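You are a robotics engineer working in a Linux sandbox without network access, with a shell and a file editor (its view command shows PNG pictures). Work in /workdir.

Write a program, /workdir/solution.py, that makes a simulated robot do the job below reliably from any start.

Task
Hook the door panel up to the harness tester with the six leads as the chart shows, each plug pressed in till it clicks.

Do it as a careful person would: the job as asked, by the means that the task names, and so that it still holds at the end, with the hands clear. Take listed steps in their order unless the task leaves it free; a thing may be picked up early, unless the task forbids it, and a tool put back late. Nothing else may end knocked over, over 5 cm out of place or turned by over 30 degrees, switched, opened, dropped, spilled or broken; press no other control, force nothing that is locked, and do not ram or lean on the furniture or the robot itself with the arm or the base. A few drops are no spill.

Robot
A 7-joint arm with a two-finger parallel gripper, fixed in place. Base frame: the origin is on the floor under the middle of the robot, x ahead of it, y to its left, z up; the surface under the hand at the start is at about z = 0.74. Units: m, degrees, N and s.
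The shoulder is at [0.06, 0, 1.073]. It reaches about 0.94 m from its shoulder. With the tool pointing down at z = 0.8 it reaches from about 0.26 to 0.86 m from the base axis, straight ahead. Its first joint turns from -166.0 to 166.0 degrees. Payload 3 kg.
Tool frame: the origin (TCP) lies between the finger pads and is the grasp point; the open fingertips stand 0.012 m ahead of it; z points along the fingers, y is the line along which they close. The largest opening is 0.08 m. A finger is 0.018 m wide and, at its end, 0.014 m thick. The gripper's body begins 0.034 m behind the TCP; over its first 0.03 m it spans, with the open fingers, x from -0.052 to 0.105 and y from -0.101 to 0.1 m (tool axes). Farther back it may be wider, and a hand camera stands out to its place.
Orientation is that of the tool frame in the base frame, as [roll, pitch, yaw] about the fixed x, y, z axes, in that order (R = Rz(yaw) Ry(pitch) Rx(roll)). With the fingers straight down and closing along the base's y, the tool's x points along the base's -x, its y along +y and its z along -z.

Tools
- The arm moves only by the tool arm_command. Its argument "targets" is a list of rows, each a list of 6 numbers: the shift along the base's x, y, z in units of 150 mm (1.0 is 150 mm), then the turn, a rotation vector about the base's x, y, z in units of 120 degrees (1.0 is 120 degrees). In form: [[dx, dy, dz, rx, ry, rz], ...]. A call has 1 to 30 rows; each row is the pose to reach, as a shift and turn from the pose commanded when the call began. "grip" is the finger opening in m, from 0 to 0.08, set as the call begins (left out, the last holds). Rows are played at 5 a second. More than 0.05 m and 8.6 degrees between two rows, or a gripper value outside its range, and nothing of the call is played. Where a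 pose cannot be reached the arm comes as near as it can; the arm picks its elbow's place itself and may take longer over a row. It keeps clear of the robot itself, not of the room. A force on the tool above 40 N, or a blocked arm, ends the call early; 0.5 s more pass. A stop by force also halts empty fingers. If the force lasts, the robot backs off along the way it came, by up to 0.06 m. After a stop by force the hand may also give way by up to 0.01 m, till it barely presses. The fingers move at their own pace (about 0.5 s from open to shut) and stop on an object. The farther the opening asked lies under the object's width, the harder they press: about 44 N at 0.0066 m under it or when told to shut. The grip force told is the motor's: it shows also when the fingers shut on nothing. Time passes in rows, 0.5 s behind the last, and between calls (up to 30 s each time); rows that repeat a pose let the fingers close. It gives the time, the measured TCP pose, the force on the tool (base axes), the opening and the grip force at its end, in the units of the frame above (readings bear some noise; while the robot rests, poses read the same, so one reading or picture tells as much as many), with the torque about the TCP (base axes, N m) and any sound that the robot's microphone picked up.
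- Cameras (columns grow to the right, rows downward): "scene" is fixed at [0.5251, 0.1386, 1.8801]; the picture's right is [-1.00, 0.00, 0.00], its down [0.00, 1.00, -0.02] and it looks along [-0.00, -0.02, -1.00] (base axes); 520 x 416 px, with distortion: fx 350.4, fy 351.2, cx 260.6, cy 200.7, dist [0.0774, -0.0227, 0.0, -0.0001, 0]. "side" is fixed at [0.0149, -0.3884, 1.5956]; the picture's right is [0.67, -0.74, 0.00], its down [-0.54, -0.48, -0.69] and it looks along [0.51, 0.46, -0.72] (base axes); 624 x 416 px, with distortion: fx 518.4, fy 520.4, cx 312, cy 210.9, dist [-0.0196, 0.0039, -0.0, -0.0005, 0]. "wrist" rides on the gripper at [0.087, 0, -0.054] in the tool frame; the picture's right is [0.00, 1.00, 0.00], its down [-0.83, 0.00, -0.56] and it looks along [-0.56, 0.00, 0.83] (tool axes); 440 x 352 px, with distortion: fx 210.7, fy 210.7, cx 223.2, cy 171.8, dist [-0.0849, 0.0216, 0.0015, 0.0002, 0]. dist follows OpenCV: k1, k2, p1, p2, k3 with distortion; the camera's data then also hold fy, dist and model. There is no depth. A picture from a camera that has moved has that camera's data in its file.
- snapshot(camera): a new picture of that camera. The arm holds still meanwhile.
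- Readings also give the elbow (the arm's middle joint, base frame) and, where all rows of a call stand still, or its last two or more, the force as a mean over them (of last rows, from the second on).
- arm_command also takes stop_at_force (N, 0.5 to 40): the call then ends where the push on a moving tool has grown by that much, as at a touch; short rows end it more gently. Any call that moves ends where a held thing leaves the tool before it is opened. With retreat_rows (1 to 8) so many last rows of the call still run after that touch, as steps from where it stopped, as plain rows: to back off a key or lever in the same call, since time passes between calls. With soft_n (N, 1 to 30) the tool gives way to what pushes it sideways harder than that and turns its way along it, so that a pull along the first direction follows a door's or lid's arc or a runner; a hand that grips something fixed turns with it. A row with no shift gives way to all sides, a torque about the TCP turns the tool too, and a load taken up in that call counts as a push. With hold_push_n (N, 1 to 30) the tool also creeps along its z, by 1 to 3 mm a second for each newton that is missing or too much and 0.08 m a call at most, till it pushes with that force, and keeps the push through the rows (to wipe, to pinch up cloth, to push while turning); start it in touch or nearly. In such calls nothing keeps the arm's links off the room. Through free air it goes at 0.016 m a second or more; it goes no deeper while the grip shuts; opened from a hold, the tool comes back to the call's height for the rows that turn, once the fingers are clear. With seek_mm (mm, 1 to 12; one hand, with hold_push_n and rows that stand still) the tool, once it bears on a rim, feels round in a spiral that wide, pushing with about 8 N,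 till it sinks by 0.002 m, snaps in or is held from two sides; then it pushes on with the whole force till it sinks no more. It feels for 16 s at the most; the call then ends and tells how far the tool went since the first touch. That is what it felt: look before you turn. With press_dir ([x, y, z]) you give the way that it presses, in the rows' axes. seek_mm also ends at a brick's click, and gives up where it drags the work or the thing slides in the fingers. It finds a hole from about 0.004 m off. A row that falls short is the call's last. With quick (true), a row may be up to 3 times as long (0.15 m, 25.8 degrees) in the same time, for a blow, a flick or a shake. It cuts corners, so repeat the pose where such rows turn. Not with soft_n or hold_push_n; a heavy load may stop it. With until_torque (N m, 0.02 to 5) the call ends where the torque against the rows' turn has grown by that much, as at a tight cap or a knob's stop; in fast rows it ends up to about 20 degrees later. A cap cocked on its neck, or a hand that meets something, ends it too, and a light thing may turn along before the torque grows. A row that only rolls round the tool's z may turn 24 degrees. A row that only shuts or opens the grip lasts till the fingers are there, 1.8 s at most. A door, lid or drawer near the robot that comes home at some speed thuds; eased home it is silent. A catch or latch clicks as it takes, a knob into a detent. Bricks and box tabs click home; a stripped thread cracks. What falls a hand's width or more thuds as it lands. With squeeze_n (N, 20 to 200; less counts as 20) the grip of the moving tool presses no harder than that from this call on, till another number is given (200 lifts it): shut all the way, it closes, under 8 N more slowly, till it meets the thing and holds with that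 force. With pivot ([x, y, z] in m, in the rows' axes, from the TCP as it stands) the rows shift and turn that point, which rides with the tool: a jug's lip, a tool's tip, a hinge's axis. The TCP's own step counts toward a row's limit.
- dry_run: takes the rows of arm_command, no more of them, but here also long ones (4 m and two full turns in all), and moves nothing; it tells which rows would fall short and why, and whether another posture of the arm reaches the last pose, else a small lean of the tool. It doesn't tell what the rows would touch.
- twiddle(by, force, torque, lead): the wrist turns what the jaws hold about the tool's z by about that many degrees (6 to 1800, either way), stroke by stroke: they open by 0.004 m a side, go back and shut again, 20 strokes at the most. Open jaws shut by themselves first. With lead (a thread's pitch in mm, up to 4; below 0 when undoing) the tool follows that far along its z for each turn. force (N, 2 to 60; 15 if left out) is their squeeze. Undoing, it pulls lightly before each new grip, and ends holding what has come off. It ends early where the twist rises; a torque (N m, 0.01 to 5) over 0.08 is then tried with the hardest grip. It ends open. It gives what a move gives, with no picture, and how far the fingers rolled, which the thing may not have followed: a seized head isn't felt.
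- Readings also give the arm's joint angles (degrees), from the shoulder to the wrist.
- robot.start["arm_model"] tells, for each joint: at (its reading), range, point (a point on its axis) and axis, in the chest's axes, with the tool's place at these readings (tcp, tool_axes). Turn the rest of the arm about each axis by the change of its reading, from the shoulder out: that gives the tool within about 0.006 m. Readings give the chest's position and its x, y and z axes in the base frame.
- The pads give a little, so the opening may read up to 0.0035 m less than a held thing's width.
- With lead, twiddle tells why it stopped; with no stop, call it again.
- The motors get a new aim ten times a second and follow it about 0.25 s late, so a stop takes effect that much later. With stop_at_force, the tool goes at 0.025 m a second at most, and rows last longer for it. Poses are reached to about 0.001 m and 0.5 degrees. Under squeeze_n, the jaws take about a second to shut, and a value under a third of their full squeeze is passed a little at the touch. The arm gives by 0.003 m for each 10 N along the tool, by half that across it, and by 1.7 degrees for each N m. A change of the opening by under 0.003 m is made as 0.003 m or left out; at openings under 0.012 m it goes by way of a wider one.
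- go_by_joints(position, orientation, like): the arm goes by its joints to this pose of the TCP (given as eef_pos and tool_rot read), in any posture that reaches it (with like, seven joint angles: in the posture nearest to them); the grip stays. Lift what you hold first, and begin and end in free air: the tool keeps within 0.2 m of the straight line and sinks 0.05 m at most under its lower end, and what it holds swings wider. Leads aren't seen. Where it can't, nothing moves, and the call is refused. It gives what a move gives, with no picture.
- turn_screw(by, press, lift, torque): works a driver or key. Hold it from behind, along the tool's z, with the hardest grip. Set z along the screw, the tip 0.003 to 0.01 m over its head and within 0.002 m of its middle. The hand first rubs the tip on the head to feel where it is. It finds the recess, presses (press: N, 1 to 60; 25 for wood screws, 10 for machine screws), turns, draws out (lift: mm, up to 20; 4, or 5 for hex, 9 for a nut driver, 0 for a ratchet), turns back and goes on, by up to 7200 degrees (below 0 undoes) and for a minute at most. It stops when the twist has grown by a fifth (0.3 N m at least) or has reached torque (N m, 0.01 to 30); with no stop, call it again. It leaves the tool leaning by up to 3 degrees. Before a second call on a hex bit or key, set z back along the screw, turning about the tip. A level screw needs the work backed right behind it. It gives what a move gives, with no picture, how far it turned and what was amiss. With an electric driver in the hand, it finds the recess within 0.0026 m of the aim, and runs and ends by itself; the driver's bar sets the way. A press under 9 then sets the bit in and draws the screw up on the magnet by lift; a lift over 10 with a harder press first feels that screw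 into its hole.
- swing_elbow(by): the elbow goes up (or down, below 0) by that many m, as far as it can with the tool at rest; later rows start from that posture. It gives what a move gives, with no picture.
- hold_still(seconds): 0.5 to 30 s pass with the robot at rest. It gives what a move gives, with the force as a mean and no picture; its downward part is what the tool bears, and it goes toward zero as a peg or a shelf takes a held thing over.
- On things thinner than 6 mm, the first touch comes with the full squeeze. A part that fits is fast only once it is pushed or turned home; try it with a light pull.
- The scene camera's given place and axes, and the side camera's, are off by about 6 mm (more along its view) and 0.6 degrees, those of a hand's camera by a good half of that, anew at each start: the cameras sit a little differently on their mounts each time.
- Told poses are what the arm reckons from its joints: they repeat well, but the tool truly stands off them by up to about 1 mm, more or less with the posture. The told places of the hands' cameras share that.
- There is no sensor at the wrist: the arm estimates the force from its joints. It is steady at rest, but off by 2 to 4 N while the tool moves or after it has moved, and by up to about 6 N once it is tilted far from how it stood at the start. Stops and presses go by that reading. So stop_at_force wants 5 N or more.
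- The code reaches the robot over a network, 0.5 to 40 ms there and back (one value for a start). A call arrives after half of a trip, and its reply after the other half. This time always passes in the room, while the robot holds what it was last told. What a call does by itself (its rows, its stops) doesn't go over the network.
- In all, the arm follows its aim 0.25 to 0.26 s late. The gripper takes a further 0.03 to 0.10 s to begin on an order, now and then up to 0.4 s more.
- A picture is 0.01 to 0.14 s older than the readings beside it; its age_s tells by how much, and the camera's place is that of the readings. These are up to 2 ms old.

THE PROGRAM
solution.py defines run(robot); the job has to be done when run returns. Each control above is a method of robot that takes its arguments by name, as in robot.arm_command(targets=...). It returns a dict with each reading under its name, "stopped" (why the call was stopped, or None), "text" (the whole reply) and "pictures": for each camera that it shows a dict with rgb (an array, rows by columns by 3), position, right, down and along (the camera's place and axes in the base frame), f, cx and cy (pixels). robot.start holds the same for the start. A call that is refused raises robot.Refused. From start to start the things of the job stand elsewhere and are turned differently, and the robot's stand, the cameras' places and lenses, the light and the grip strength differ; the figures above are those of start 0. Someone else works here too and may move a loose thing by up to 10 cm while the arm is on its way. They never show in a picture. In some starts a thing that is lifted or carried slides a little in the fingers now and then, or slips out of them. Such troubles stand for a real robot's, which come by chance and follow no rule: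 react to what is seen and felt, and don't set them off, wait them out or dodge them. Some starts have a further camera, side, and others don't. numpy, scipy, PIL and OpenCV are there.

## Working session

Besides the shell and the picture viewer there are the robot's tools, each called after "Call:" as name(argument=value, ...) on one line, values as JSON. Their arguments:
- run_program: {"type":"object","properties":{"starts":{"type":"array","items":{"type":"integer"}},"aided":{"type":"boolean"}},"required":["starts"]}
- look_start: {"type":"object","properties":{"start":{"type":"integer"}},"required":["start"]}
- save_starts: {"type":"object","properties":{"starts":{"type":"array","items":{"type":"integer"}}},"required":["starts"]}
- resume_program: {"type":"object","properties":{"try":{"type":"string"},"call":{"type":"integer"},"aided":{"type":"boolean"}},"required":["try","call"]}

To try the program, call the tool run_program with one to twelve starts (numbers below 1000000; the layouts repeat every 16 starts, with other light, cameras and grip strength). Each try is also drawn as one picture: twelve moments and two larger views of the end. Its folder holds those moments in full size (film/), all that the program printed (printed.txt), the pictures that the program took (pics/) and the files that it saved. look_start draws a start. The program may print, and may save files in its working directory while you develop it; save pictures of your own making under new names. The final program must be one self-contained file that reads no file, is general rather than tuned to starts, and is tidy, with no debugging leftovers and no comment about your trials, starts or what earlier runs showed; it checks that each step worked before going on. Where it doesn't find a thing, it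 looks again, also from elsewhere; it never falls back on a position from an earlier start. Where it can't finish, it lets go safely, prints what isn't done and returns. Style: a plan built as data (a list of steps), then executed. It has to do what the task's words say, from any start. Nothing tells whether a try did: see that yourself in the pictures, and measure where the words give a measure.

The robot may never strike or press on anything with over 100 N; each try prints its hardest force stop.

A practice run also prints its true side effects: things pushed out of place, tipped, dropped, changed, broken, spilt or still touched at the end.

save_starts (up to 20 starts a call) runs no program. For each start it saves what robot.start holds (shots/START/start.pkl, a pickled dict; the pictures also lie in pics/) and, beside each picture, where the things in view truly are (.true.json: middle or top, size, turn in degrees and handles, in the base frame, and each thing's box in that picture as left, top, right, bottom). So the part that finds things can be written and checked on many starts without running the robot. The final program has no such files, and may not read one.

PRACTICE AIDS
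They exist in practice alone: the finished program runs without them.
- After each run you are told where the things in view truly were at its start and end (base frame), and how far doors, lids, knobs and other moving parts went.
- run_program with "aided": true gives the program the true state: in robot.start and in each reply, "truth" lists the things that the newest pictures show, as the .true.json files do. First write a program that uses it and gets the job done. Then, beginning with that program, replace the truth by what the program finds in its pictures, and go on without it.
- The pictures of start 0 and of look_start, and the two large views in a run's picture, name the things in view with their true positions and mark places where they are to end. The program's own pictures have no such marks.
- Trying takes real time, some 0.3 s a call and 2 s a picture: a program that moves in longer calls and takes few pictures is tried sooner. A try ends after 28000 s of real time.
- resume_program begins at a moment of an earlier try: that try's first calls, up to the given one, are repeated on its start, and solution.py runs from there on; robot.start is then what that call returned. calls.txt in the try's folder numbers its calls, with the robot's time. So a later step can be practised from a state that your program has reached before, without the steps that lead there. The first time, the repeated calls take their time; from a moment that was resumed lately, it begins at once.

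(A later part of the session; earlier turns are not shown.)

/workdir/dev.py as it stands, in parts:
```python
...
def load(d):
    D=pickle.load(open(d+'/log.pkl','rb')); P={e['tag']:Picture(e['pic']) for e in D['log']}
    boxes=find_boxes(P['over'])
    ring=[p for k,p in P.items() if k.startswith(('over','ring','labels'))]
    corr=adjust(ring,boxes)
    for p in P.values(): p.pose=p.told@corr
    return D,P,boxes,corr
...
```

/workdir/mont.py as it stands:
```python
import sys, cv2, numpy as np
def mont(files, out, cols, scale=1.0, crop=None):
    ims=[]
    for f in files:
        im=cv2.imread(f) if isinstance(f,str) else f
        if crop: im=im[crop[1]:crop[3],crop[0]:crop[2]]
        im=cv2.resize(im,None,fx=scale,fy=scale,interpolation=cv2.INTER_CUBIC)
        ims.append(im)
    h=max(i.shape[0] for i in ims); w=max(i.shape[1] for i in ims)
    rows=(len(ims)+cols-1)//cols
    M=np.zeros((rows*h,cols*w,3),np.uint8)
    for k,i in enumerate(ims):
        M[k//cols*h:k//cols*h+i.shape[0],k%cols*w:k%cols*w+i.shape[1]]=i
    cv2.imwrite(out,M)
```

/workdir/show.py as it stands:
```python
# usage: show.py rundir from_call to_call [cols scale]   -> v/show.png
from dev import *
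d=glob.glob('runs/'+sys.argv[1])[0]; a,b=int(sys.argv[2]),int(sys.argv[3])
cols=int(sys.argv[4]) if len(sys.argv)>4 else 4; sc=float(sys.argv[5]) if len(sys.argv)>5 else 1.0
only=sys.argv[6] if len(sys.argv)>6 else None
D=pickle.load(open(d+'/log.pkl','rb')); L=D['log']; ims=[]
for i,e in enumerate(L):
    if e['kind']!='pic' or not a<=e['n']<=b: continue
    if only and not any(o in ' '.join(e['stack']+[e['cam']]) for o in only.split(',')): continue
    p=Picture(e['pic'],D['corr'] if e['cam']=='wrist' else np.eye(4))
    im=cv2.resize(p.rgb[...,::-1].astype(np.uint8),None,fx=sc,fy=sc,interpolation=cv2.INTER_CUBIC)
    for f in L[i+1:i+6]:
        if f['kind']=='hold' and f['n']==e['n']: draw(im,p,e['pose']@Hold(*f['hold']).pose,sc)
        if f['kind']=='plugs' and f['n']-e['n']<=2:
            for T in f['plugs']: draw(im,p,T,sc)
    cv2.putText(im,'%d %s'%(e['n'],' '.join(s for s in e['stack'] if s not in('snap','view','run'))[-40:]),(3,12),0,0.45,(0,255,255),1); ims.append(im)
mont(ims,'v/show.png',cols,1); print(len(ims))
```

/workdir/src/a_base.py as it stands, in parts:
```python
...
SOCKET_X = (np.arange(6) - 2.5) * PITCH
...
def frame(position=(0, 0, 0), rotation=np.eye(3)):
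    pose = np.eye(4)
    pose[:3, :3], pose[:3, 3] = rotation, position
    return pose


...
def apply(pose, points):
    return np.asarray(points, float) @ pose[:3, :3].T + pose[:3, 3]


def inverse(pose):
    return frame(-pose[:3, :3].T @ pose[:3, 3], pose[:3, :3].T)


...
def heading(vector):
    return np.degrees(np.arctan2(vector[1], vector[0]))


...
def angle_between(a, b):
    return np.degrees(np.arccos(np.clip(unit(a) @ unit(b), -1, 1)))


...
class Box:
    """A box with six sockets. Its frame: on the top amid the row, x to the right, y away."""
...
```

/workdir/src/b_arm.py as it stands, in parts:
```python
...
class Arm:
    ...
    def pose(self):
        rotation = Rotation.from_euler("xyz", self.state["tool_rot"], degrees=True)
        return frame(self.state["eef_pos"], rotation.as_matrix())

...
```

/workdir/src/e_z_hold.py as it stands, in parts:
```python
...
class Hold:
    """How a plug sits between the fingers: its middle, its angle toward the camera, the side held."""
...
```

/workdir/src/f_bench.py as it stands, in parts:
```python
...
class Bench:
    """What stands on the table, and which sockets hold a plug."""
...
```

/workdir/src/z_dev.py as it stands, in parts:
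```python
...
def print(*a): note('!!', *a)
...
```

View /workdir/v/show.png

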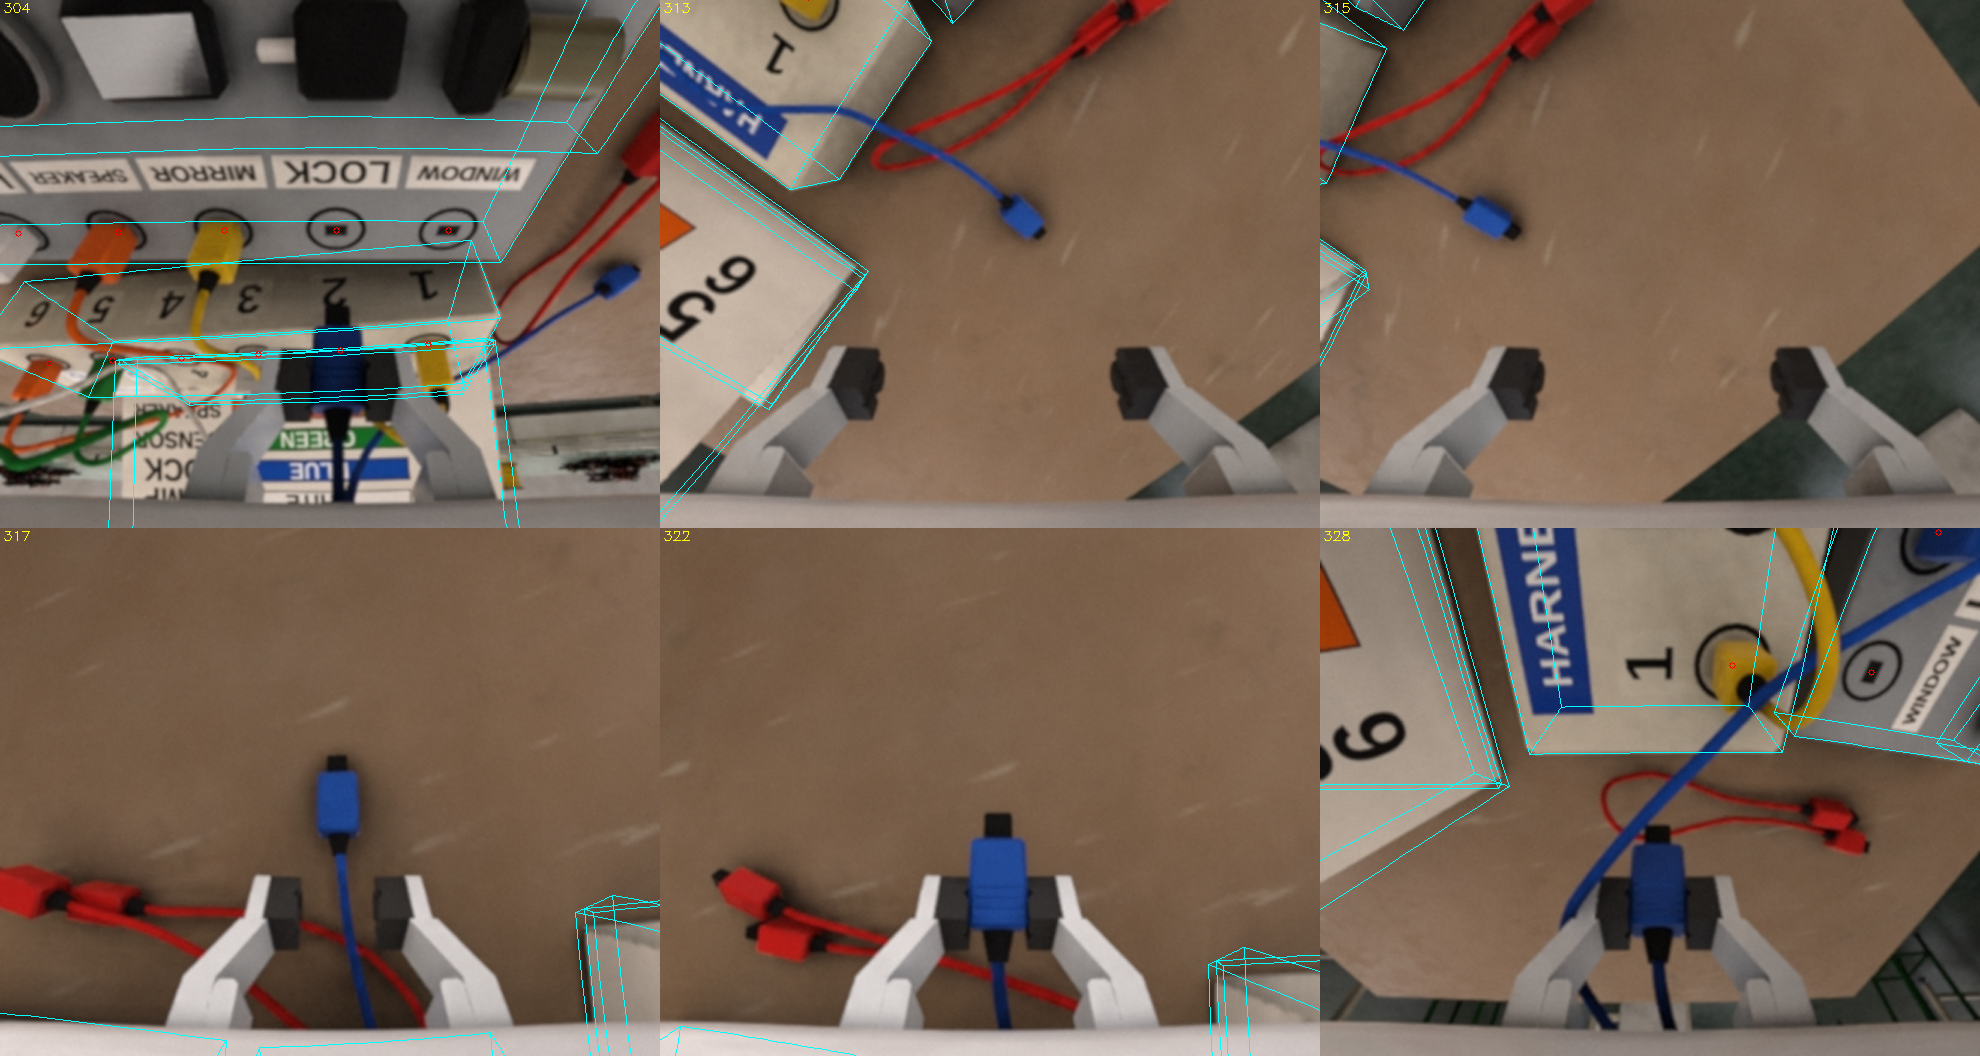

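```bash
cd /workdir && for s in 7 9 12; do echo "#### $s"; grep -v -e "hold@" -e "sank and bears" -e "let_go/ease" -e "look_at/travel" -e "looking from elsewhere" -e rock runs/015_start$s/notes.txt | sed 's/stopped in row [0-9]*: the force on the tool//; s/lead to //' | cut -c1-125 | awk '/^==/{h=$2" "$3" "$4" @"$6; next} /grasp@/{g=$0; next} /^!!/{print h" |"g; print "      "$0; g=""}' | head -44; done
```

```text
#### 7
red panel 1 @316 |  grasp@321 plug [-0.308, 0.022, 0.007] r 0.63 head 23 pitch 0 xup 1.00 | ang 60 w1 lean 30 open 27 of 2 err [[-1.9, 0.0, 0.5
      !! red panel socket 1: something was in the way
red panel 1 @327 |  grasp@332 plug [-0.292, -0.008, 0.007] r 0.60 head 28 pitch 0 xup 1.00 | ang 60 w1 lean 30 open 27 of 2 err [[-1.8, -0.2, 0
      !! red panel socket 1: something was in the way
red panel 1 @338 |  grasp@343 plug [-0.308, 0.022, 0.007] r 0.63 head 23 pitch 0 xup 1.00 | ang 90 w1 lean 0 open 27 of 2 err [[-1.6, -0.3, 0.5
      !! red panel socket 1: something was in the way
red tester 2 @392 |  grasp@396 plug [-0.383, -0.019, 0.007] r 0.63 head 167 pitch 0 xup 1.00 | ang -70 w1 lean 20 open 27 of 1 err [[-1.1, -1.1,
      !! red tester socket 2: the plug has turned in the fingers
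red tester 2 @415 |  grasp@419 plug [-0.371, 0.003, 0.007] r 0.64 head 115 pitch 0 xup 1.00 | ang 80 w1 lean 10 open 27 of 1 err [[-1.1, -0.6, -
      !! red tester socket 2: the fingers closed to 0.0216 m, which is no plug
red tester 2 @426 |  grasp@432 plug [-0.371, 0.004, 0.007] r 0.64 head 114 pitch 0 xup 1.00 | ang -80 w1 lean 10 open 27 of 1 err [[-0.3, -0.3, 
      !! red tester socket 2: the fingers closed to 0.0216 m, which is no plug
red tester 2 @439 |  grasp@443 plug [-0.371, 0.004, 0.007] r 0.64 head 112 pitch 0 xup 1.00 | ang 90 w1 lean 0 open 27 of 1 err [[-0.6, -0.0, -4
      !! red tester socket 2: the fingers closed to 0.0218 m, which is no plug
red tester 2 @451 |  grasp@456 plug [-0.371, 0.004, 0.007] r 0.64 head 113 pitch 0 xup 1.00 | ang -90 w1 lean 0 open 27 of 1 err [[-1.0, -0.5, -
      !! red tester socket 2: the fingers closed to 0.0218 m, which is no plug
red tester 2 @463 |  grasp@467 plug [-0.37, 0.003, 0.007] r 0.64 head 113 pitch 0 xup 1.00 | ang 70 w1 lean 23 open 29 of 1 err [[-1.0, -1.2, -4
      !! red tester socket 2: the fingers closed to 0.0223 m, which is no plug
red tester 2 @463 |
      !!!! gave up red all tries failed
#### 9
orange tester 6 @51 |  grasp@57 plug [0.281, -0.019, 0.011] r 0.44 head 12 pitch -8 xup 0.93 | ang 90 w1 lean 11 open 29 of 1 err [[1.2, 0.9, 1.1]
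      !! orange tester socket 6: the plug has turned in the fingers
white tester 3 @189 |  grasp@195 plug [0.324, -0.007, 0.007] r 0.46 head 16 pitch 0 xup 1.00 | ang 90 w1 lean 0 open 27 of 1 err [[0.8, 0.4, 0.5]]
      !! white tester socket 3: held like this, the plug cannot go into its socket
green panel 6 @262 |  grasp@266 plug [-0.257, -0.028, 0.007] r 0.56 head 18 pitch 0 xup 1.00 | ang 60 w1 lean 30 open 27 of 2 err [[0.4, 0.7, 0.5
      !! green panel socket 6: something was in the way
green tester 5 @301 |  grasp@307 plug [0.386, -0.022, 0.009] r 0.48 head 8 pitch 0 xup 0.00 | ang 90 w0 lean 0 open 24 of 1 err [[0.3, 1.2, 0.0]]
      !! green tester socket 5: the plug did not click
green tester 5 @372 |  grasp@377 plug [0.326, 0.024, 0.011] r 0.49 head -127 pitch 0 xup 0.61 | ang 80 w0 lean 19 open 28 of 1 err [[2.3, 0.5, -0.
      !! green tester socket 5: the plug did not click
yellow tester 1 @504 |  grasp@508 plug [-0.284, 0.085, 0.014] r 0.66 head 176 pitch -21 xup 0.36 | ang -70 w0 lean 10 open 26 of 1 err [[-0.9, -1.4
      !! yellow tester socket 1: something was in the way
yellow tester 1 @522 |
      !! yellow tester socket 1: the hand has no room to take the plug
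yellow tester 1 @532 |
      !! yellow tester socket 1: the hand has no room to take the plug
yellow tester 1 @538 |
      !! yellow tester socket 1: the hand has no room to take the plug
yellow tester 1 @544 |
      !! yellow tester socket 1: the hand has no room to take the plug
yellow tester 1 @550 |
      !! yellow tester socket 1: the hand has no room to take the plug
yellow tester 1 @550 |
      !!!! gave up yellow all tries failed
red tester 2 @636 |  grasp@641 plug [-0.365, -0.026, 0.007] r 0.64 head 163 pitch 0 xup 1.00 | ang -80 w1 lean 10 open 27 of 1 err [[0.1, -0.5, 
      !! red tester socket 2: the plug did not click
red tester 2 @704 |  grasp@708 plug [-0.343, -0.007, 0.012] r 0.63 head 107 pitch -6 xup 0.94 | ang 80 w1 lean 9 open 29 of 1 err [[-0.5, -0.4, 
      !! red tester socket 2: the fingers closed to 0.0215 m, which is no plug
red tester 2 @715 |  grasp@721 plug [-0.343, -0.007, 0.009] r 0.63 head 106 pitch 0 xup 0.00 | ang -80 w0 lean 10 open 24 of 1 err [[-0.0, -0.5,
      !! red tester socket 2: the fingers closed to 0.0223 m, which is no plug
red tester 2 @728 |  grasp@732 plug [-0.345, -0.006, 0.007] r 0.63 head 106 pitch 0 xup 1.00 | ang 70 w1 lean 20 open 27 of 1 err [[-0.1, 0.1, -
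      !! red tester socket 2: the fingers closed to 0.0223 m, which is no plug
red tester 2 @739 |  grasp@744 plug [-0.344, -0.007, 0.007] r 0.63 head 107 pitch 0 xup 1.00 | ang -90 w1 lean 0 open 27 of 1 err [[-0.6, -0.0, 
      !! red tester socket 2: the fingers closed to 0.0223 m, which is no plug
red tester 2 @751 |  grasp@755 plug [-0.343, -0.006, 0.011] r 0.63 head 107 pitch -3 xup 0.63 | ang 90 w0 lean 18 open 28 of 1 err [[-0.2, -0.0,
      !! red tester socket 2: the plug did not click
red tester 2 @751 |
      !!!! gave up red all tries failed
#### 12
white tester 3 @138 |  grasp@146 plug [0.555, 0.146, 0.079] r 0.90 head -66 pitch -40 xup 0.22 | ang 80 w0 lean 39 open 26 of 1 err []
      !! white tester socket 3: the plug is no longer where it lay
white tester 3 @150 |
      !! white tester socket 3: no loose white plug was found
white tester 3 @191 |
      !! white tester socket 3: no loose white plug was found
white tester 3 @227 |
      !! white tester socket 3: no loose white plug was found
white tester 3 @260 |
      !! white tester socket 3: no loose white plug was found
white tester 3 @292 |
      !! white tester socket 3: no loose white plug was found
white tester 3 @292 |
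      !!!! gave up white all tries failed
blue panel 2 @445 |  grasp@450 plug [0.232, 0.166, 0.007] r 0.80 head -174 pitch 0 xup 1.00 | ang -80 w1 lean 24 open 31 of 1 err []
      !! blue panel socket 2: the fingers closed to 0.0000 m, which is no plug
blue panel 2 @457 |
      !! blue panel socket 2: the hand has no room to take the plug
blue panel 2 @463 |  grasp@468 plug [0.232, 0.185, 0.009] r 0.81 head 177 pitch 0 xup 0.00 | ang 60 w0 lean 32 open 32 of 1 err []
      !! blue panel socket 2: the arm fell short
```

```bash
cd /workdir && python show.py 015_start7 392 440 5 0.85 "pick,measure" ; grep -e "hold@39[0-9]" -e "hold@4[01]" runs/015_start7/notes.txt | cut -c1-150
```

```text
12
  hold@403 [-1.9, 0.2, 8.5] -73 w1 guess [-3.0, 11.0] -70 match 0.17 0.18 | err [2.1, 0.7, -4.0] tilt 93 true 90
  hold@408 [5.5, 0.1, 18.0] -19 w1 guess [4.0, 14.0] -12 match 0.36 0.36 | err [0.1, -0.2, 1.2] tilt 19 true 18
  hold@411 [4.4, 0.5, 18.5] 34 w1 guess [5.0, 18.0] -19 match 0.18 0.26 | err [3.3, 1.0, 1.3] tilt 53 true 1
```

View /workdir/v/show.png

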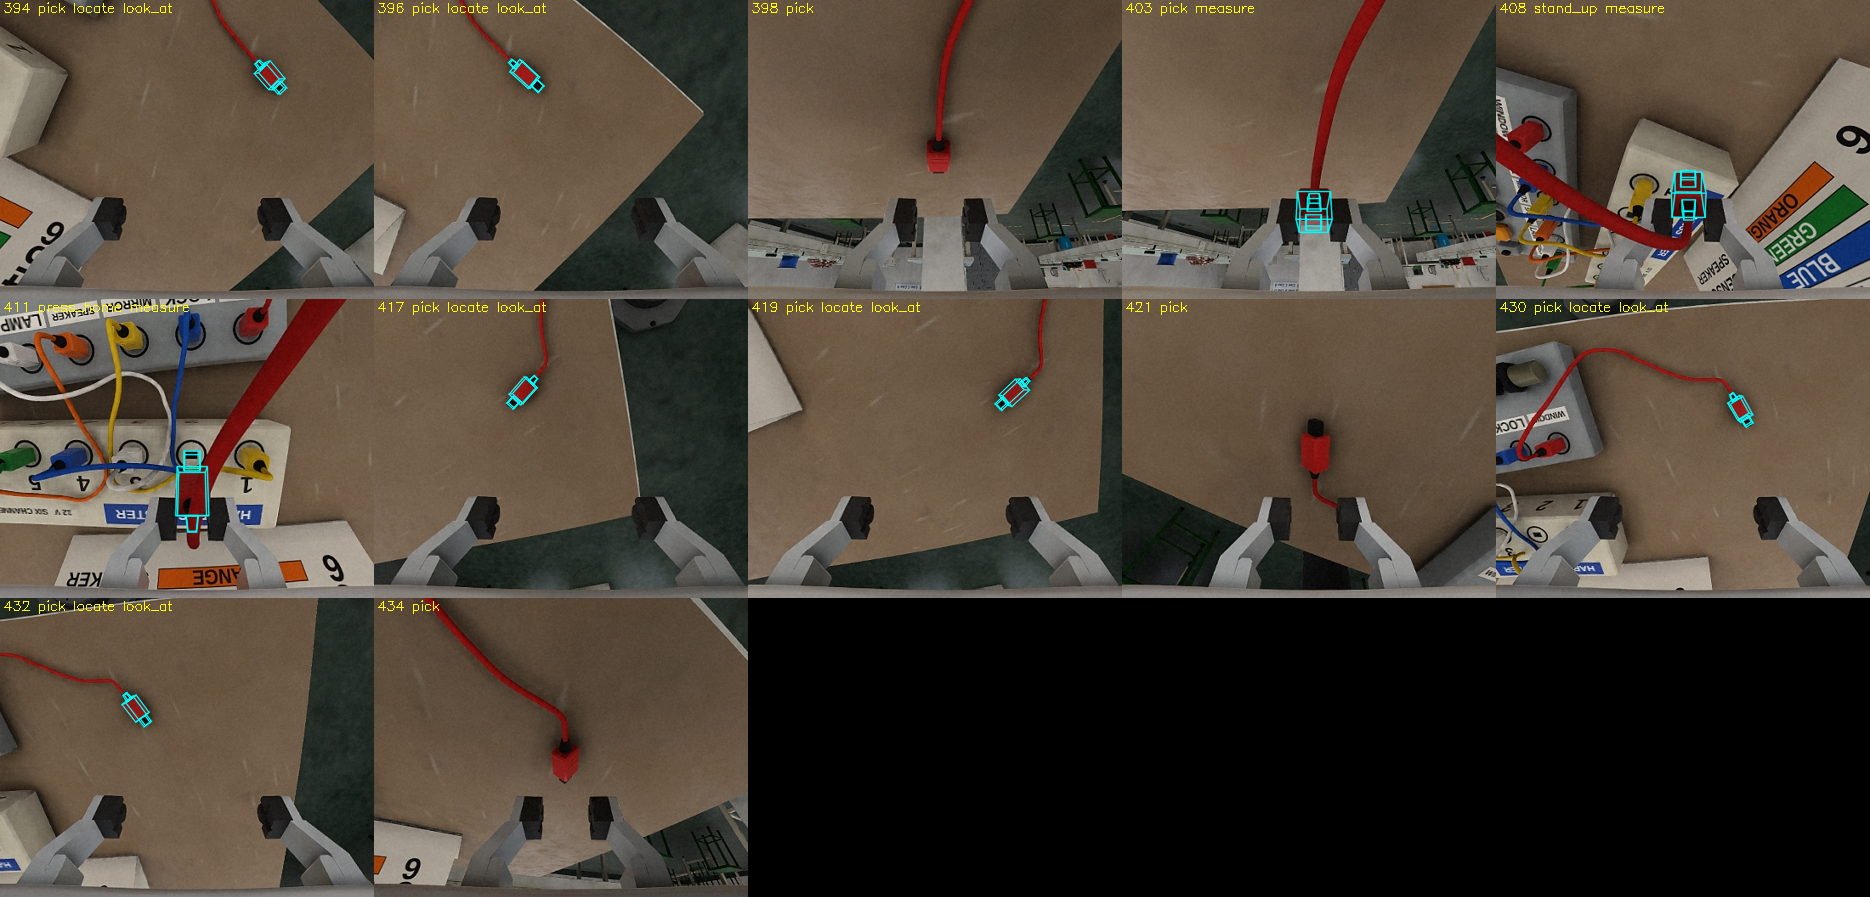

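```bash
cd /workdir && python show.py 015_start9 310 432 4 1.0 "measure" ; sed -n '/^== green tester 5 call 301/,/^== yellow panel/p' runs/015_start9/notes.txt | grep -v -e "rock" -e ease | sed 's/stopped in row [0-9]*: //' | cut -c1-150
```

```text
10
== green tester 5 call 301 t 577 q [84, -67, -74, 136, -51, 97, -136]
  grasp@307 plug [0.386, -0.022, 0.009] r 0.48 head 8 pitch 0 xup 0.00 | ang 90 w0 lean 0 open 24 of 1 err [[0.3, 1.2, 0.0]]
  hold@314 [6.2, -0.1, 7.0] 74 w0 guess [5.0, 6.0] 90 match 0.25 0.26 | err [-0.2, -0.3, 3.4] tilt 74 true 90
  hold@320 [-3.2, -0.0, 11.1] 14 w0 guess [-3.0, 15.0] 12 match 0.22 0.23 | err [-12.7, -0.2, 10.2] tilt 14 true 90
  hold@324 [-2.9, -0.7, 11.4] 14 w0 guess [-3.0, 11.0] 14 match 0.21 0.21 | err [-12.3, -0.7, 10.6] tilt 1 true 75
   call 327 press_home F [-6, -1, 13]   [-0.3, 4.9, -4.1]
  hold@339 [-4.8, -1.0, 12.5] 7 w0 guess [-3.0, 11.0] 14 match 0.20 0.22 | err [-15.3, -0.6, 13.6] tilt 7 true 80
  hold@354 [-4.9, -0.8, 12.3] 7 w0 guess [-5.0, 13.0] 7 match 0.18 0.23 | err [-14.8, -1.1, 13.6] tilt 1 true 88
   call 357 press_home F [1, 0, 10]   [-0.6, -3.3, -3.1]
!! green lead to tester socket 5: the plug did not click
== green tester 5 call 372 t 747 q [34, -19, -68, 138, -23, 52, -16]
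  grasp@377 plug [0.326, 0.024, 0.011] r 0.49 head -127 pitch 0 xup 0.61 | ang 80 w0 lean 19 open 28 of 1 err [[2.3, 0.5, -0.3]]
  hold@384 [3.7, 0.2, 14.9] 71 w0 guess [3.0, 14.0] 80 match 0.33 0.33 | err [-1.0, 0.0, 2.0] tilt 81 true 89
  hold@389 [-7.9, 0.1, 17.1] 18 w0 guess [-5.0, 23.0] 12 match 0.35 0.36 | err [0.2, -0.1, -1.2] tilt 18 true 18
  hold@393 [-9.1, -0.2, 19.7] 25 w0 guess [-8.0, 17.0] 18 match 0.32 0.32 | err [-0.7, 0.1, 1.6] tilt 7 true 1
   call 396 press_home F [-2, 0, 3] it sank and bears again, or is held from two sides;   [-0.1, -1.2, -4.3]
  hold@408 [-11.0, -0.3, 17.0] 23 w0 guess [-9.0, 20.0] 25 match 0.30 0.30 | err [-1.3, -0.1, 1.7] tilt 2 true 5
   call 411 press_home F [-1, 1, 3] it sank and bears again, or is held from two sides;   [0.0, -0.9, -5.3]
  hold@423 [-10.9, -0.2, 13.5] 23 w0 guess [-11.0, 17.0] 23 match 0.31 0.31 | err [-0.7, -0.5, -0.3] tilt 0 true 2
   call 426 press_home F [-2, 1, 2] it sank and bears again, or is held from two sides;   [-1.1, -1.8, -5.0]
!! green lead to tester socket 5: the plug did not click
== green tester 5 call 441 t 877 q [4, -9, -38, 138, -8, 50, -26]
  grasp@450 plug [0.326, 0.046, 0.009] r 0.51 head -113 pitch 0 xup 0.00 | ang 60 w0 lean 30 open 24 of 1 err [[1.4, -0.3, -1.0]]
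  hold@457 [3.1, -0.1, 10.1] 47 w0 guess [1.0, 11.0] 60 match 0.39 0.39 | err [-0.9, 0.1, -0.9] tilt 77 true 84
  hold@462 [-3.4, 0.3, 11.4] 14 w0 guess [-3.0, 14.0] 12 match 0.33 0.36 | err [0.8, 0.1, -0.7] tilt 14 true 14
  hold@466 [-3.3, 0.0, 11.9] 13 w0 guess [-3.0, 11.0] 14 match 0.27 0.30 | err [0.1, -0.1, -1.0] tilt 1 true 0
   call 469 press_home F [0, 3, 1] it sank and bears again, or is held from two sides;  snap [0.1, -0.2, -8.8]
== yellow panel 3 call 472 t 929 q [63, -19, -65, 139, -4, 49, -86]
```

View /workdir/v/show.png

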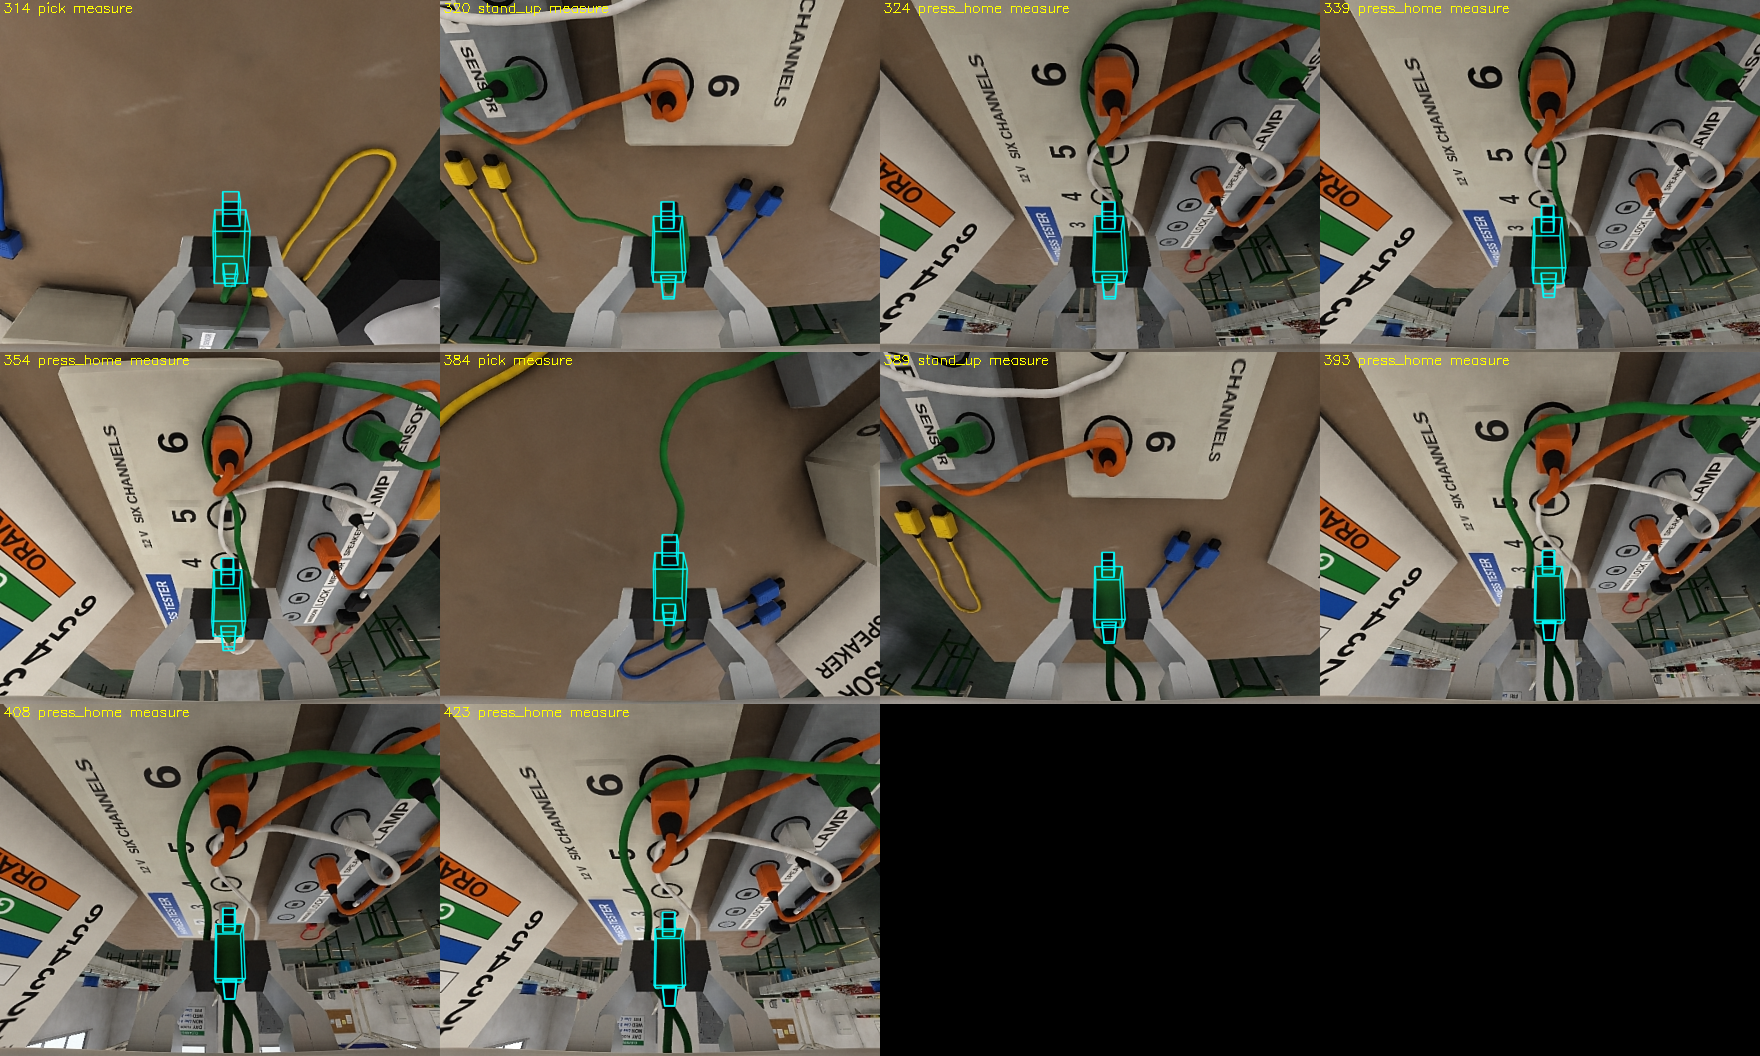

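```bash
cd /workdir && python - <<'EOF'
from dev import *
D=pickle.load(open('runs/015_start9/log.pkl','rb'))
T=Box('tester',*D['bench'][0]); P=Box('panel',*D['bench'][1]); h=None
for e in D['log']:
    if e['kind']=='hold': h=Hold(*e['hold'])
    if e['kind']=='move' and (394<=e['n']<=412 or 466<=e['n']<=469 or 652<=e['n']<=670):
        r=e['r']; pose=frame(r['eef_pos'],Rotation.from_euler('xyz',r['tool_rot'],degrees=True).as_matrix())
        tip=apply(inverse(T.pose)@pose,h.tip); i=np.abs(SOCKET_X-tip[0]).argmin()
        ax=(inverse(T.pose)@pose@h.pose)[:3,2]
        print(e['n'],e['stack'][-1],i+1,np.round((tip-X*SOCKET_X[i])*1000,1),np.round(np.degrees(ax[:2])),'F',np.round(T.pose[:3,:3].T@r['contact_force']),'o %.1f'%(r['opening']*1000),r.get('heard',''))
EOF
python show.py 015_start9 636 690 4 1.0 "measure"
```

```text
394 press_home 5 [ 0.3 -0.6 19.9] [ 0. -0.] F [-1. -0.  0.] o 13.9 
395 press_home 5 [-0.1 -0.2  2. ] [-0.  0.] F [-0.  0.  1.] o 13.9 
396 press_home 5 [-0.3 -0.2 -6.6] [-2.  0.] F [ 0. -2.  3.] o 13.9 
397 rock 5 [-0.5  0.  -6.6] [-3.  0.] F [-2. -8. 27.] o 13.9 
398 rock 5 [ 1.   0.3 -7.5] [-0.  0.] F [ 0. -8. 27.] o 13.9 
399 rock 5 [ 2.8  0.  -8.2] [ 3. -0.] F [ 3. -8. 30.] o 13.9 
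400 rock 5 [ 1.2  0.2 -8.2] [0. 0.] F [ 1. -8. 28.] o 13.9 
401 rock 5 [-0.6  0.  -7.8] [-3. -0.] F [-3. -8. 30.] o 14.2 
402 rock 5 [-2.3  0.  -7.6] [-6.  0.] F [-8. -6. 28.] o 14.2 
403 rock 5 [-4.1  0.  -7.1] [-9. -0.] F [-9. -8. 30.] o 14.2 
404 rock 5 [-2.7  0.1 -7.9] [-6.  0.] F [-5. -6. 28.] o 14.2 
405 rock 5 [-0.7  0.1 -8.9] [-3.  0.] F [-3. -6. 27.] o 14.2 
406 ease 5 [-0.5  0.  -8.9] [-3.  0.] F [-2. -0.  5.] o 14.2 
407 press_home 5 [ 0.2 -1.  44.1] [ 0. -0.] F [-1. -1.  1.] o 14.2 
409 press_home 5 [ 0.3  1.2 20.2] [0. 0.] F [-2. -1.  1.] o 14.2 
410 press_home 5 [ 0.1 -0.   1.7] [ 0. -0.] F [-1. -0.  1.] o 14.2 
411 press_home 5 [-1.9 -0.2 -6.9] [-3. -0.] F [-1. -1.  3.] o 14.2 
412 rock 5 [-2.1 -0.1 -6.9] [-4. -0.] F [-4. -8. 28.] o 14.2 
467 press_home 5 [-0.3  0.2 19.5] [-0.  0.] F [-2.  0.  0.] o 14.2 
468 press_home 5 [-0.2 -0.1  2.3] [-0.  0.] F [ 0. -1.  1.] o 14.2 
469 press_home 5 [ -0.8  -0.5 -10.7] [-2. -0.] F [-3. -1.  1.] o 14.2 snap
652 stand_up 1 [-34.2   1.5  57.4] [51. 23.] F [ 0. -0. -0.] o 17.4 
654 carry 2 [ 0.9  0.5 45.6] [-0.  0.] F [-2. -0.  0.] o 17.4 
655 press_home 2 [ 1.   0.4 45.3] [-0.  0.] F [-1. -0.  0.] o 17.1 
657 press_home 2 [-0.1  0.1 19.9] [-0.  0.] F [-1. -2.  0.] o 17.1 
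658 press_home 2 [-0.8  0.2  2.4] [-0.  0.] F [-0. -1.  0.] o 17.1 
659 press_home 2 [ -0.4   0.7 -10.1] [ 0. -1.] F [-1. -1.  3.] o 17.1 
660 rock 2 [ -0.2   1.7 -10.4] [ 0. -2.] F [  2. -13.  30.] o 17.1 
661 rock 2 [ -0.7  -0.1 -10.7] [ 0. -4.] F [  5. -15.  29.] o 17.1 
662 rock 2 [ -0.6  -1.9 -10.6] [-0. -7.] F [  5. -16.  27.] o 17.1 
663 rock 2 [ -0.4  -0.2 -11.1] [ 0. -5.] F [  4. -12.  26.] o 17.1 
664 rock 2 [ -0.5   2.  -11.8] [-0. -2.] F [ 3. -7. 27.] o 17.1 
665 rock 2 [ -0.4   3.7 -12.2] [-0.  2.] F [ 3. -4. 28.] o 17.1 
666 rock 2 [ -0.4   5.3 -12.9] [-0.  5.] F [ 5. -1. 29.] o 17.1 
667 rock 2 [ -0.5   4.6 -12.9] [-0.  2.] F [ 3. -5. 27.] o 17.1 
668 rock 2 [ -0.3   2.8 -13.1] [-0. -1.] F [ 3. -8. 28.] o 17.1 
669 ease 2 [ -0.3   2.8 -12.9] [-0. -1.] F [ 0. -2.  8.] o 17.1 
670 press_home 2 [-0.6 -1.8 42.2] [ 0. -0.] F [-1. -1.  2.] o 17.1 
5
```

View /workdir/v/show.png

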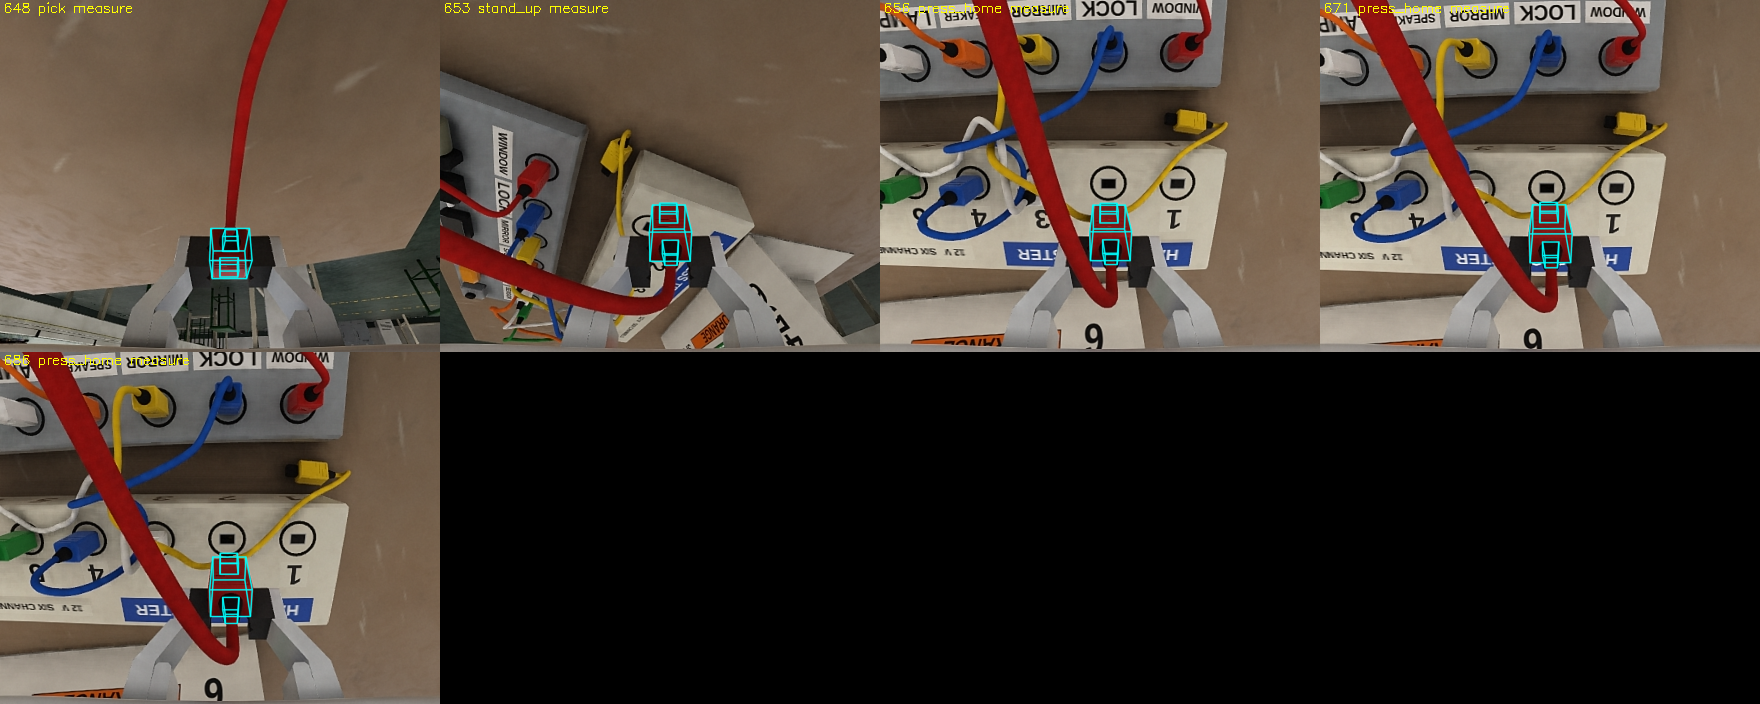

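```bash
cd /workdir && python - <<'EOF'
from dev import *
for d in sorted(glob.glob('runs/015*')):
    D=pickle.load(open(d+'/log.pkl','rb')); L=D['log']
    B=Bench(Box('tester',*D['bench'][0]),Box('panel',*D['bench'][1]),D['bench'][2]); I=inverse(B.top)
    seen=set(); print(d, 'panel',np.round(B.panel.place,2),'tester in panel',np.round(apply(I,B.tester.place[:3])[:2],3),'%.0f'%(B.tester.place[3]-B.panel.place[3]))
    for i,e in enumerate(L):
        if e['kind']=='state' and e['tag'][1]=='tester' and e['tag'] not in seen:
            seen.add(e['tag']); c=e['tag'][0]
            g=next((f for f in L[i+1:] if f['kind'] in('plugs','state')),None)
            s='   %-6s plan %s'%(c,np.round(apply(I,e['last_seen'][c])[:2],2))
            if g and g['kind']=='plugs':
                P=I@g['chosen']; s+=' got %s head %4.0f pitch %3.0f xup %.2f'%(np.round(P[:3,3],2),heading(P[:3,2]),90-angle_between(P[:3,2],Z),abs(P[2,0]))
            print(s)
EOF
```

```text
runs/015_start0 panel [  0.48   0.15   0.77 -96.77] tester in panel [-0.004  0.095] 8
   orange plan [0.25 0.1 ] got [0.24 0.14 0.02] head   13 pitch -43 xup 0.73
   white  plan [ 0.32 -0.06] got [ 0.32 -0.11  0.01] head  -10 pitch   0 xup 1.00
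   green  plan [ 0.38 -0.05] got [0.35 0.03 0.01] head  -10 pitch   0 xup 1.00
   yellow plan [-0.27  0.03] got [-0.26  0.07  0.02] head -165 pitch -41 xup 0.71
   blue   plan [-0.33  0.03] got [-0.3   0.08  0.01] head -176 pitch -22 xup 0.05
runs/015_start1 panel [   0.47   -0.31    0.77 -132.67] tester in panel [-0.003  0.112] -6
   orange plan [0.27 0.03] got [0.28 0.07 0.01] head    4 pitch -26 xup 0.86
   white  plan [0.33 0.03] got [ 0.33 -0.03  0.01] head   10 pitch   0 xup 1.00
   green  plan [0.38 0.03] got [0.36 0.08 0.01] head   -4 pitch   0 xup 0.00
   yellow plan [-0.26  0.08] got [-0.28  0.09  0.02] head  174 pitch -19 xup 0.67
   blue   plan [-0.33  0.03] got [-0.29  0.06  0.01] head -176 pitch -13 xup 0.11
   red    plan [-0.38  0.02] got [-0.39  0.04  0.01] head -173 pitch   0 xup 1.00
runs/015_start10 panel [  0.56   0.03   0.77 -95.03] tester in panel [-0.022  0.107] 5
   orange plan [0.27 0.05] got [0.28 0.08 0.01] head   -5 pitch -21 xup 0.91
   yellow plan [-0.27  0.03]
   red    plan [-0.38 -0.05] got [-0.38 -0.12  0.01] head -170 pitch   0 xup 0.00
runs/015_start12 panel [   0.46   -0.41    0.77 -137.39] tester in panel [0.013 0.081] 1
   orange plan [0.27 0.03] got [0.28 0.08 0.02] head    3 pitch -30 xup 0.85
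   white  plan [0.32 0.06] got [0.55 0.15 0.08] head  -66 pitch -40 xup 0.22
   green  plan [0.38 0.06] got [0.39 0.08 0.01] head    4 pitch   0 xup 0.00
   yellow plan [-0.27  0.04] got [-0.27  0.09  0.01] head  175 pitch -23 xup 0.85
   blue   plan [-0.33  0.01] got [-0.32  0.05  0.01] head -170 pitch -21 xup 0.93
   red    plan [-0.38 -0.03] got [-0.38 -0.08  0.01] head -175 pitch   0 xup 1.00
runs/015_start7 panel [  0.39   0.39   0.77 -39.45] tester in panel [0.011 0.104] -6
   orange plan [0.27 0.03] got [0.27 0.1  0.02] head    9 pitch -33 xup 0.83
   white  plan [0.33 0.03] got [0.32 0.07 0.01] head   -6 pitch -16 xup 0.95
   green  plan [0.38 0.03] got [0.4  0.08 0.01] head   37 pitch   0 xup 1.00
   yellow plan [-0.26  0.09] got [-0.25  0.13  0.02] head  161 pitch -31 xup 0.86
   blue   plan [-0.31  0.09] got [-0.31  0.13  0.01] head  167 pitch   0 xup 0.00
   red    plan [-0.38  0.03] got [-0.38 -0.02  0.01] head  167 pitch   0 xup 1.00
runs/015_start9 panel [  0.43   0.11   0.77 -92.16] tester in panel [0.002 0.102] -1
   orange plan [0.27 0.03] got [ 0.28 -0.02  0.01] head   12 pitch  -8 xup 0.93
   white  plan [0.33 0.03] got [ 0.32 -0.01  0.01] head   16 pitch   0 xup 1.00
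   green  plan [0.38 0.03] got [ 0.39 -0.02  0.01] head    8 pitch   0 xup 0.00
   yellow plan [-0.27  0.03] got [-0.28  0.08  0.01] head  176 pitch -21 xup 0.36
   blue   plan [-0.33  0.03] got [-0.33  0.07  0.01] head -178 pitch   0 xup 1.00
   red    plan [-0.38  0.03] got [-0.36 -0.03  0.01] head  163 pitch   0 xup 1.00
```

```bash
cd /workdir && python - <<'EOF'
from dev import *
for d,a,b in (('015_start7',316,356),('015_start9',262,285),('015_start9',504,522)):
    D=pickle.load(open('runs/%s/log.pkl'%d,'rb')); g=None
    for e in D['log']:
        if e['kind']=='plugs': g=e['pose']
        if e['kind']=='move' and a<=e['n']<=b and e['stack'][-1]=='creep':
            r=e['r']; print(d,e['n'],'short by',np.round((np.array(r['eef_pos'])-g[:3,3])*1000,1),'z',r['eef_pos'][2],np.round(r['contact_force']),np.round(r['joint angles']),r['stopped'] and r['stopped'][:90])
EOF
python - <<'EOF'
import sys,os
os.chdir('/workdir')
os.system('python show.py 015_start7 320 346 3 0.9 pick >/dev/null; cp v/show.png v/a.png; python show.py 015_start9 504 530 3 0.9 pick >/dev/null')
import cv2,numpy as np
a,b=cv2.imread('v/a.png'),cv2.imread('v/show.png')
h=316
cv2.imwrite('v/show.png',np.vstack([a[:2*h+2],b[:2*h+2]]))
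EOF
```

```text
015_start7 325 short by [-4.6  3.1 10.2] z 0.7681 [1. 1. 2.] [ 69.  46.  20. 100. -54.  58. -40.] stopped in row 1: the force on the tool changed by as much as was asked; the commanded pos
015_start7 336 short by [-6.   1.6 11.6] z 0.7695 [0. 1. 2.] [ 88.  38.  -1. 111. -43.  45. -45.] stopped in row 1: the force on the tool changed by as much as was asked; the commanded pos
015_start7 348 short by [ 0.1  0.3 12.1] z 0.7671 [0. 1. 1.] [ 63.  41.  17. 110. -22.  32. -69.] stopped in row 1: the force on the tool changed by as much as was asked; the commanded pos
015_start9 270 short by [-0.2  3.2 10.1] z 0.768 [-0. -1.  3.] [ 24.  40.  31. 115. -52.  62. -18.] stopped in row 1: the force on the tool changed by as much as was asked; the commanded pos
015_start9 281 short by [ 0.8  0.1 -0.5] z 0.7574 [0. 0. 0.] [ 25.  43.  27. 110. -54.  61. -23.] None
015_start9 512 short by [ 0.7  0.5 -0.2] z 0.7595 [-1.  0. -0.] [ 40.  42.  -1. 106.  11.  41. -50.] None
015_start9 517 short by [  -5.  -478.5   69.6] z 0.8293 [-0.  1.  0.] [ 23.  18. -30. 141. -36.  27. -60.] stopped in row 1: the force on the tool changed by as much as was asked; the commanded pos
```

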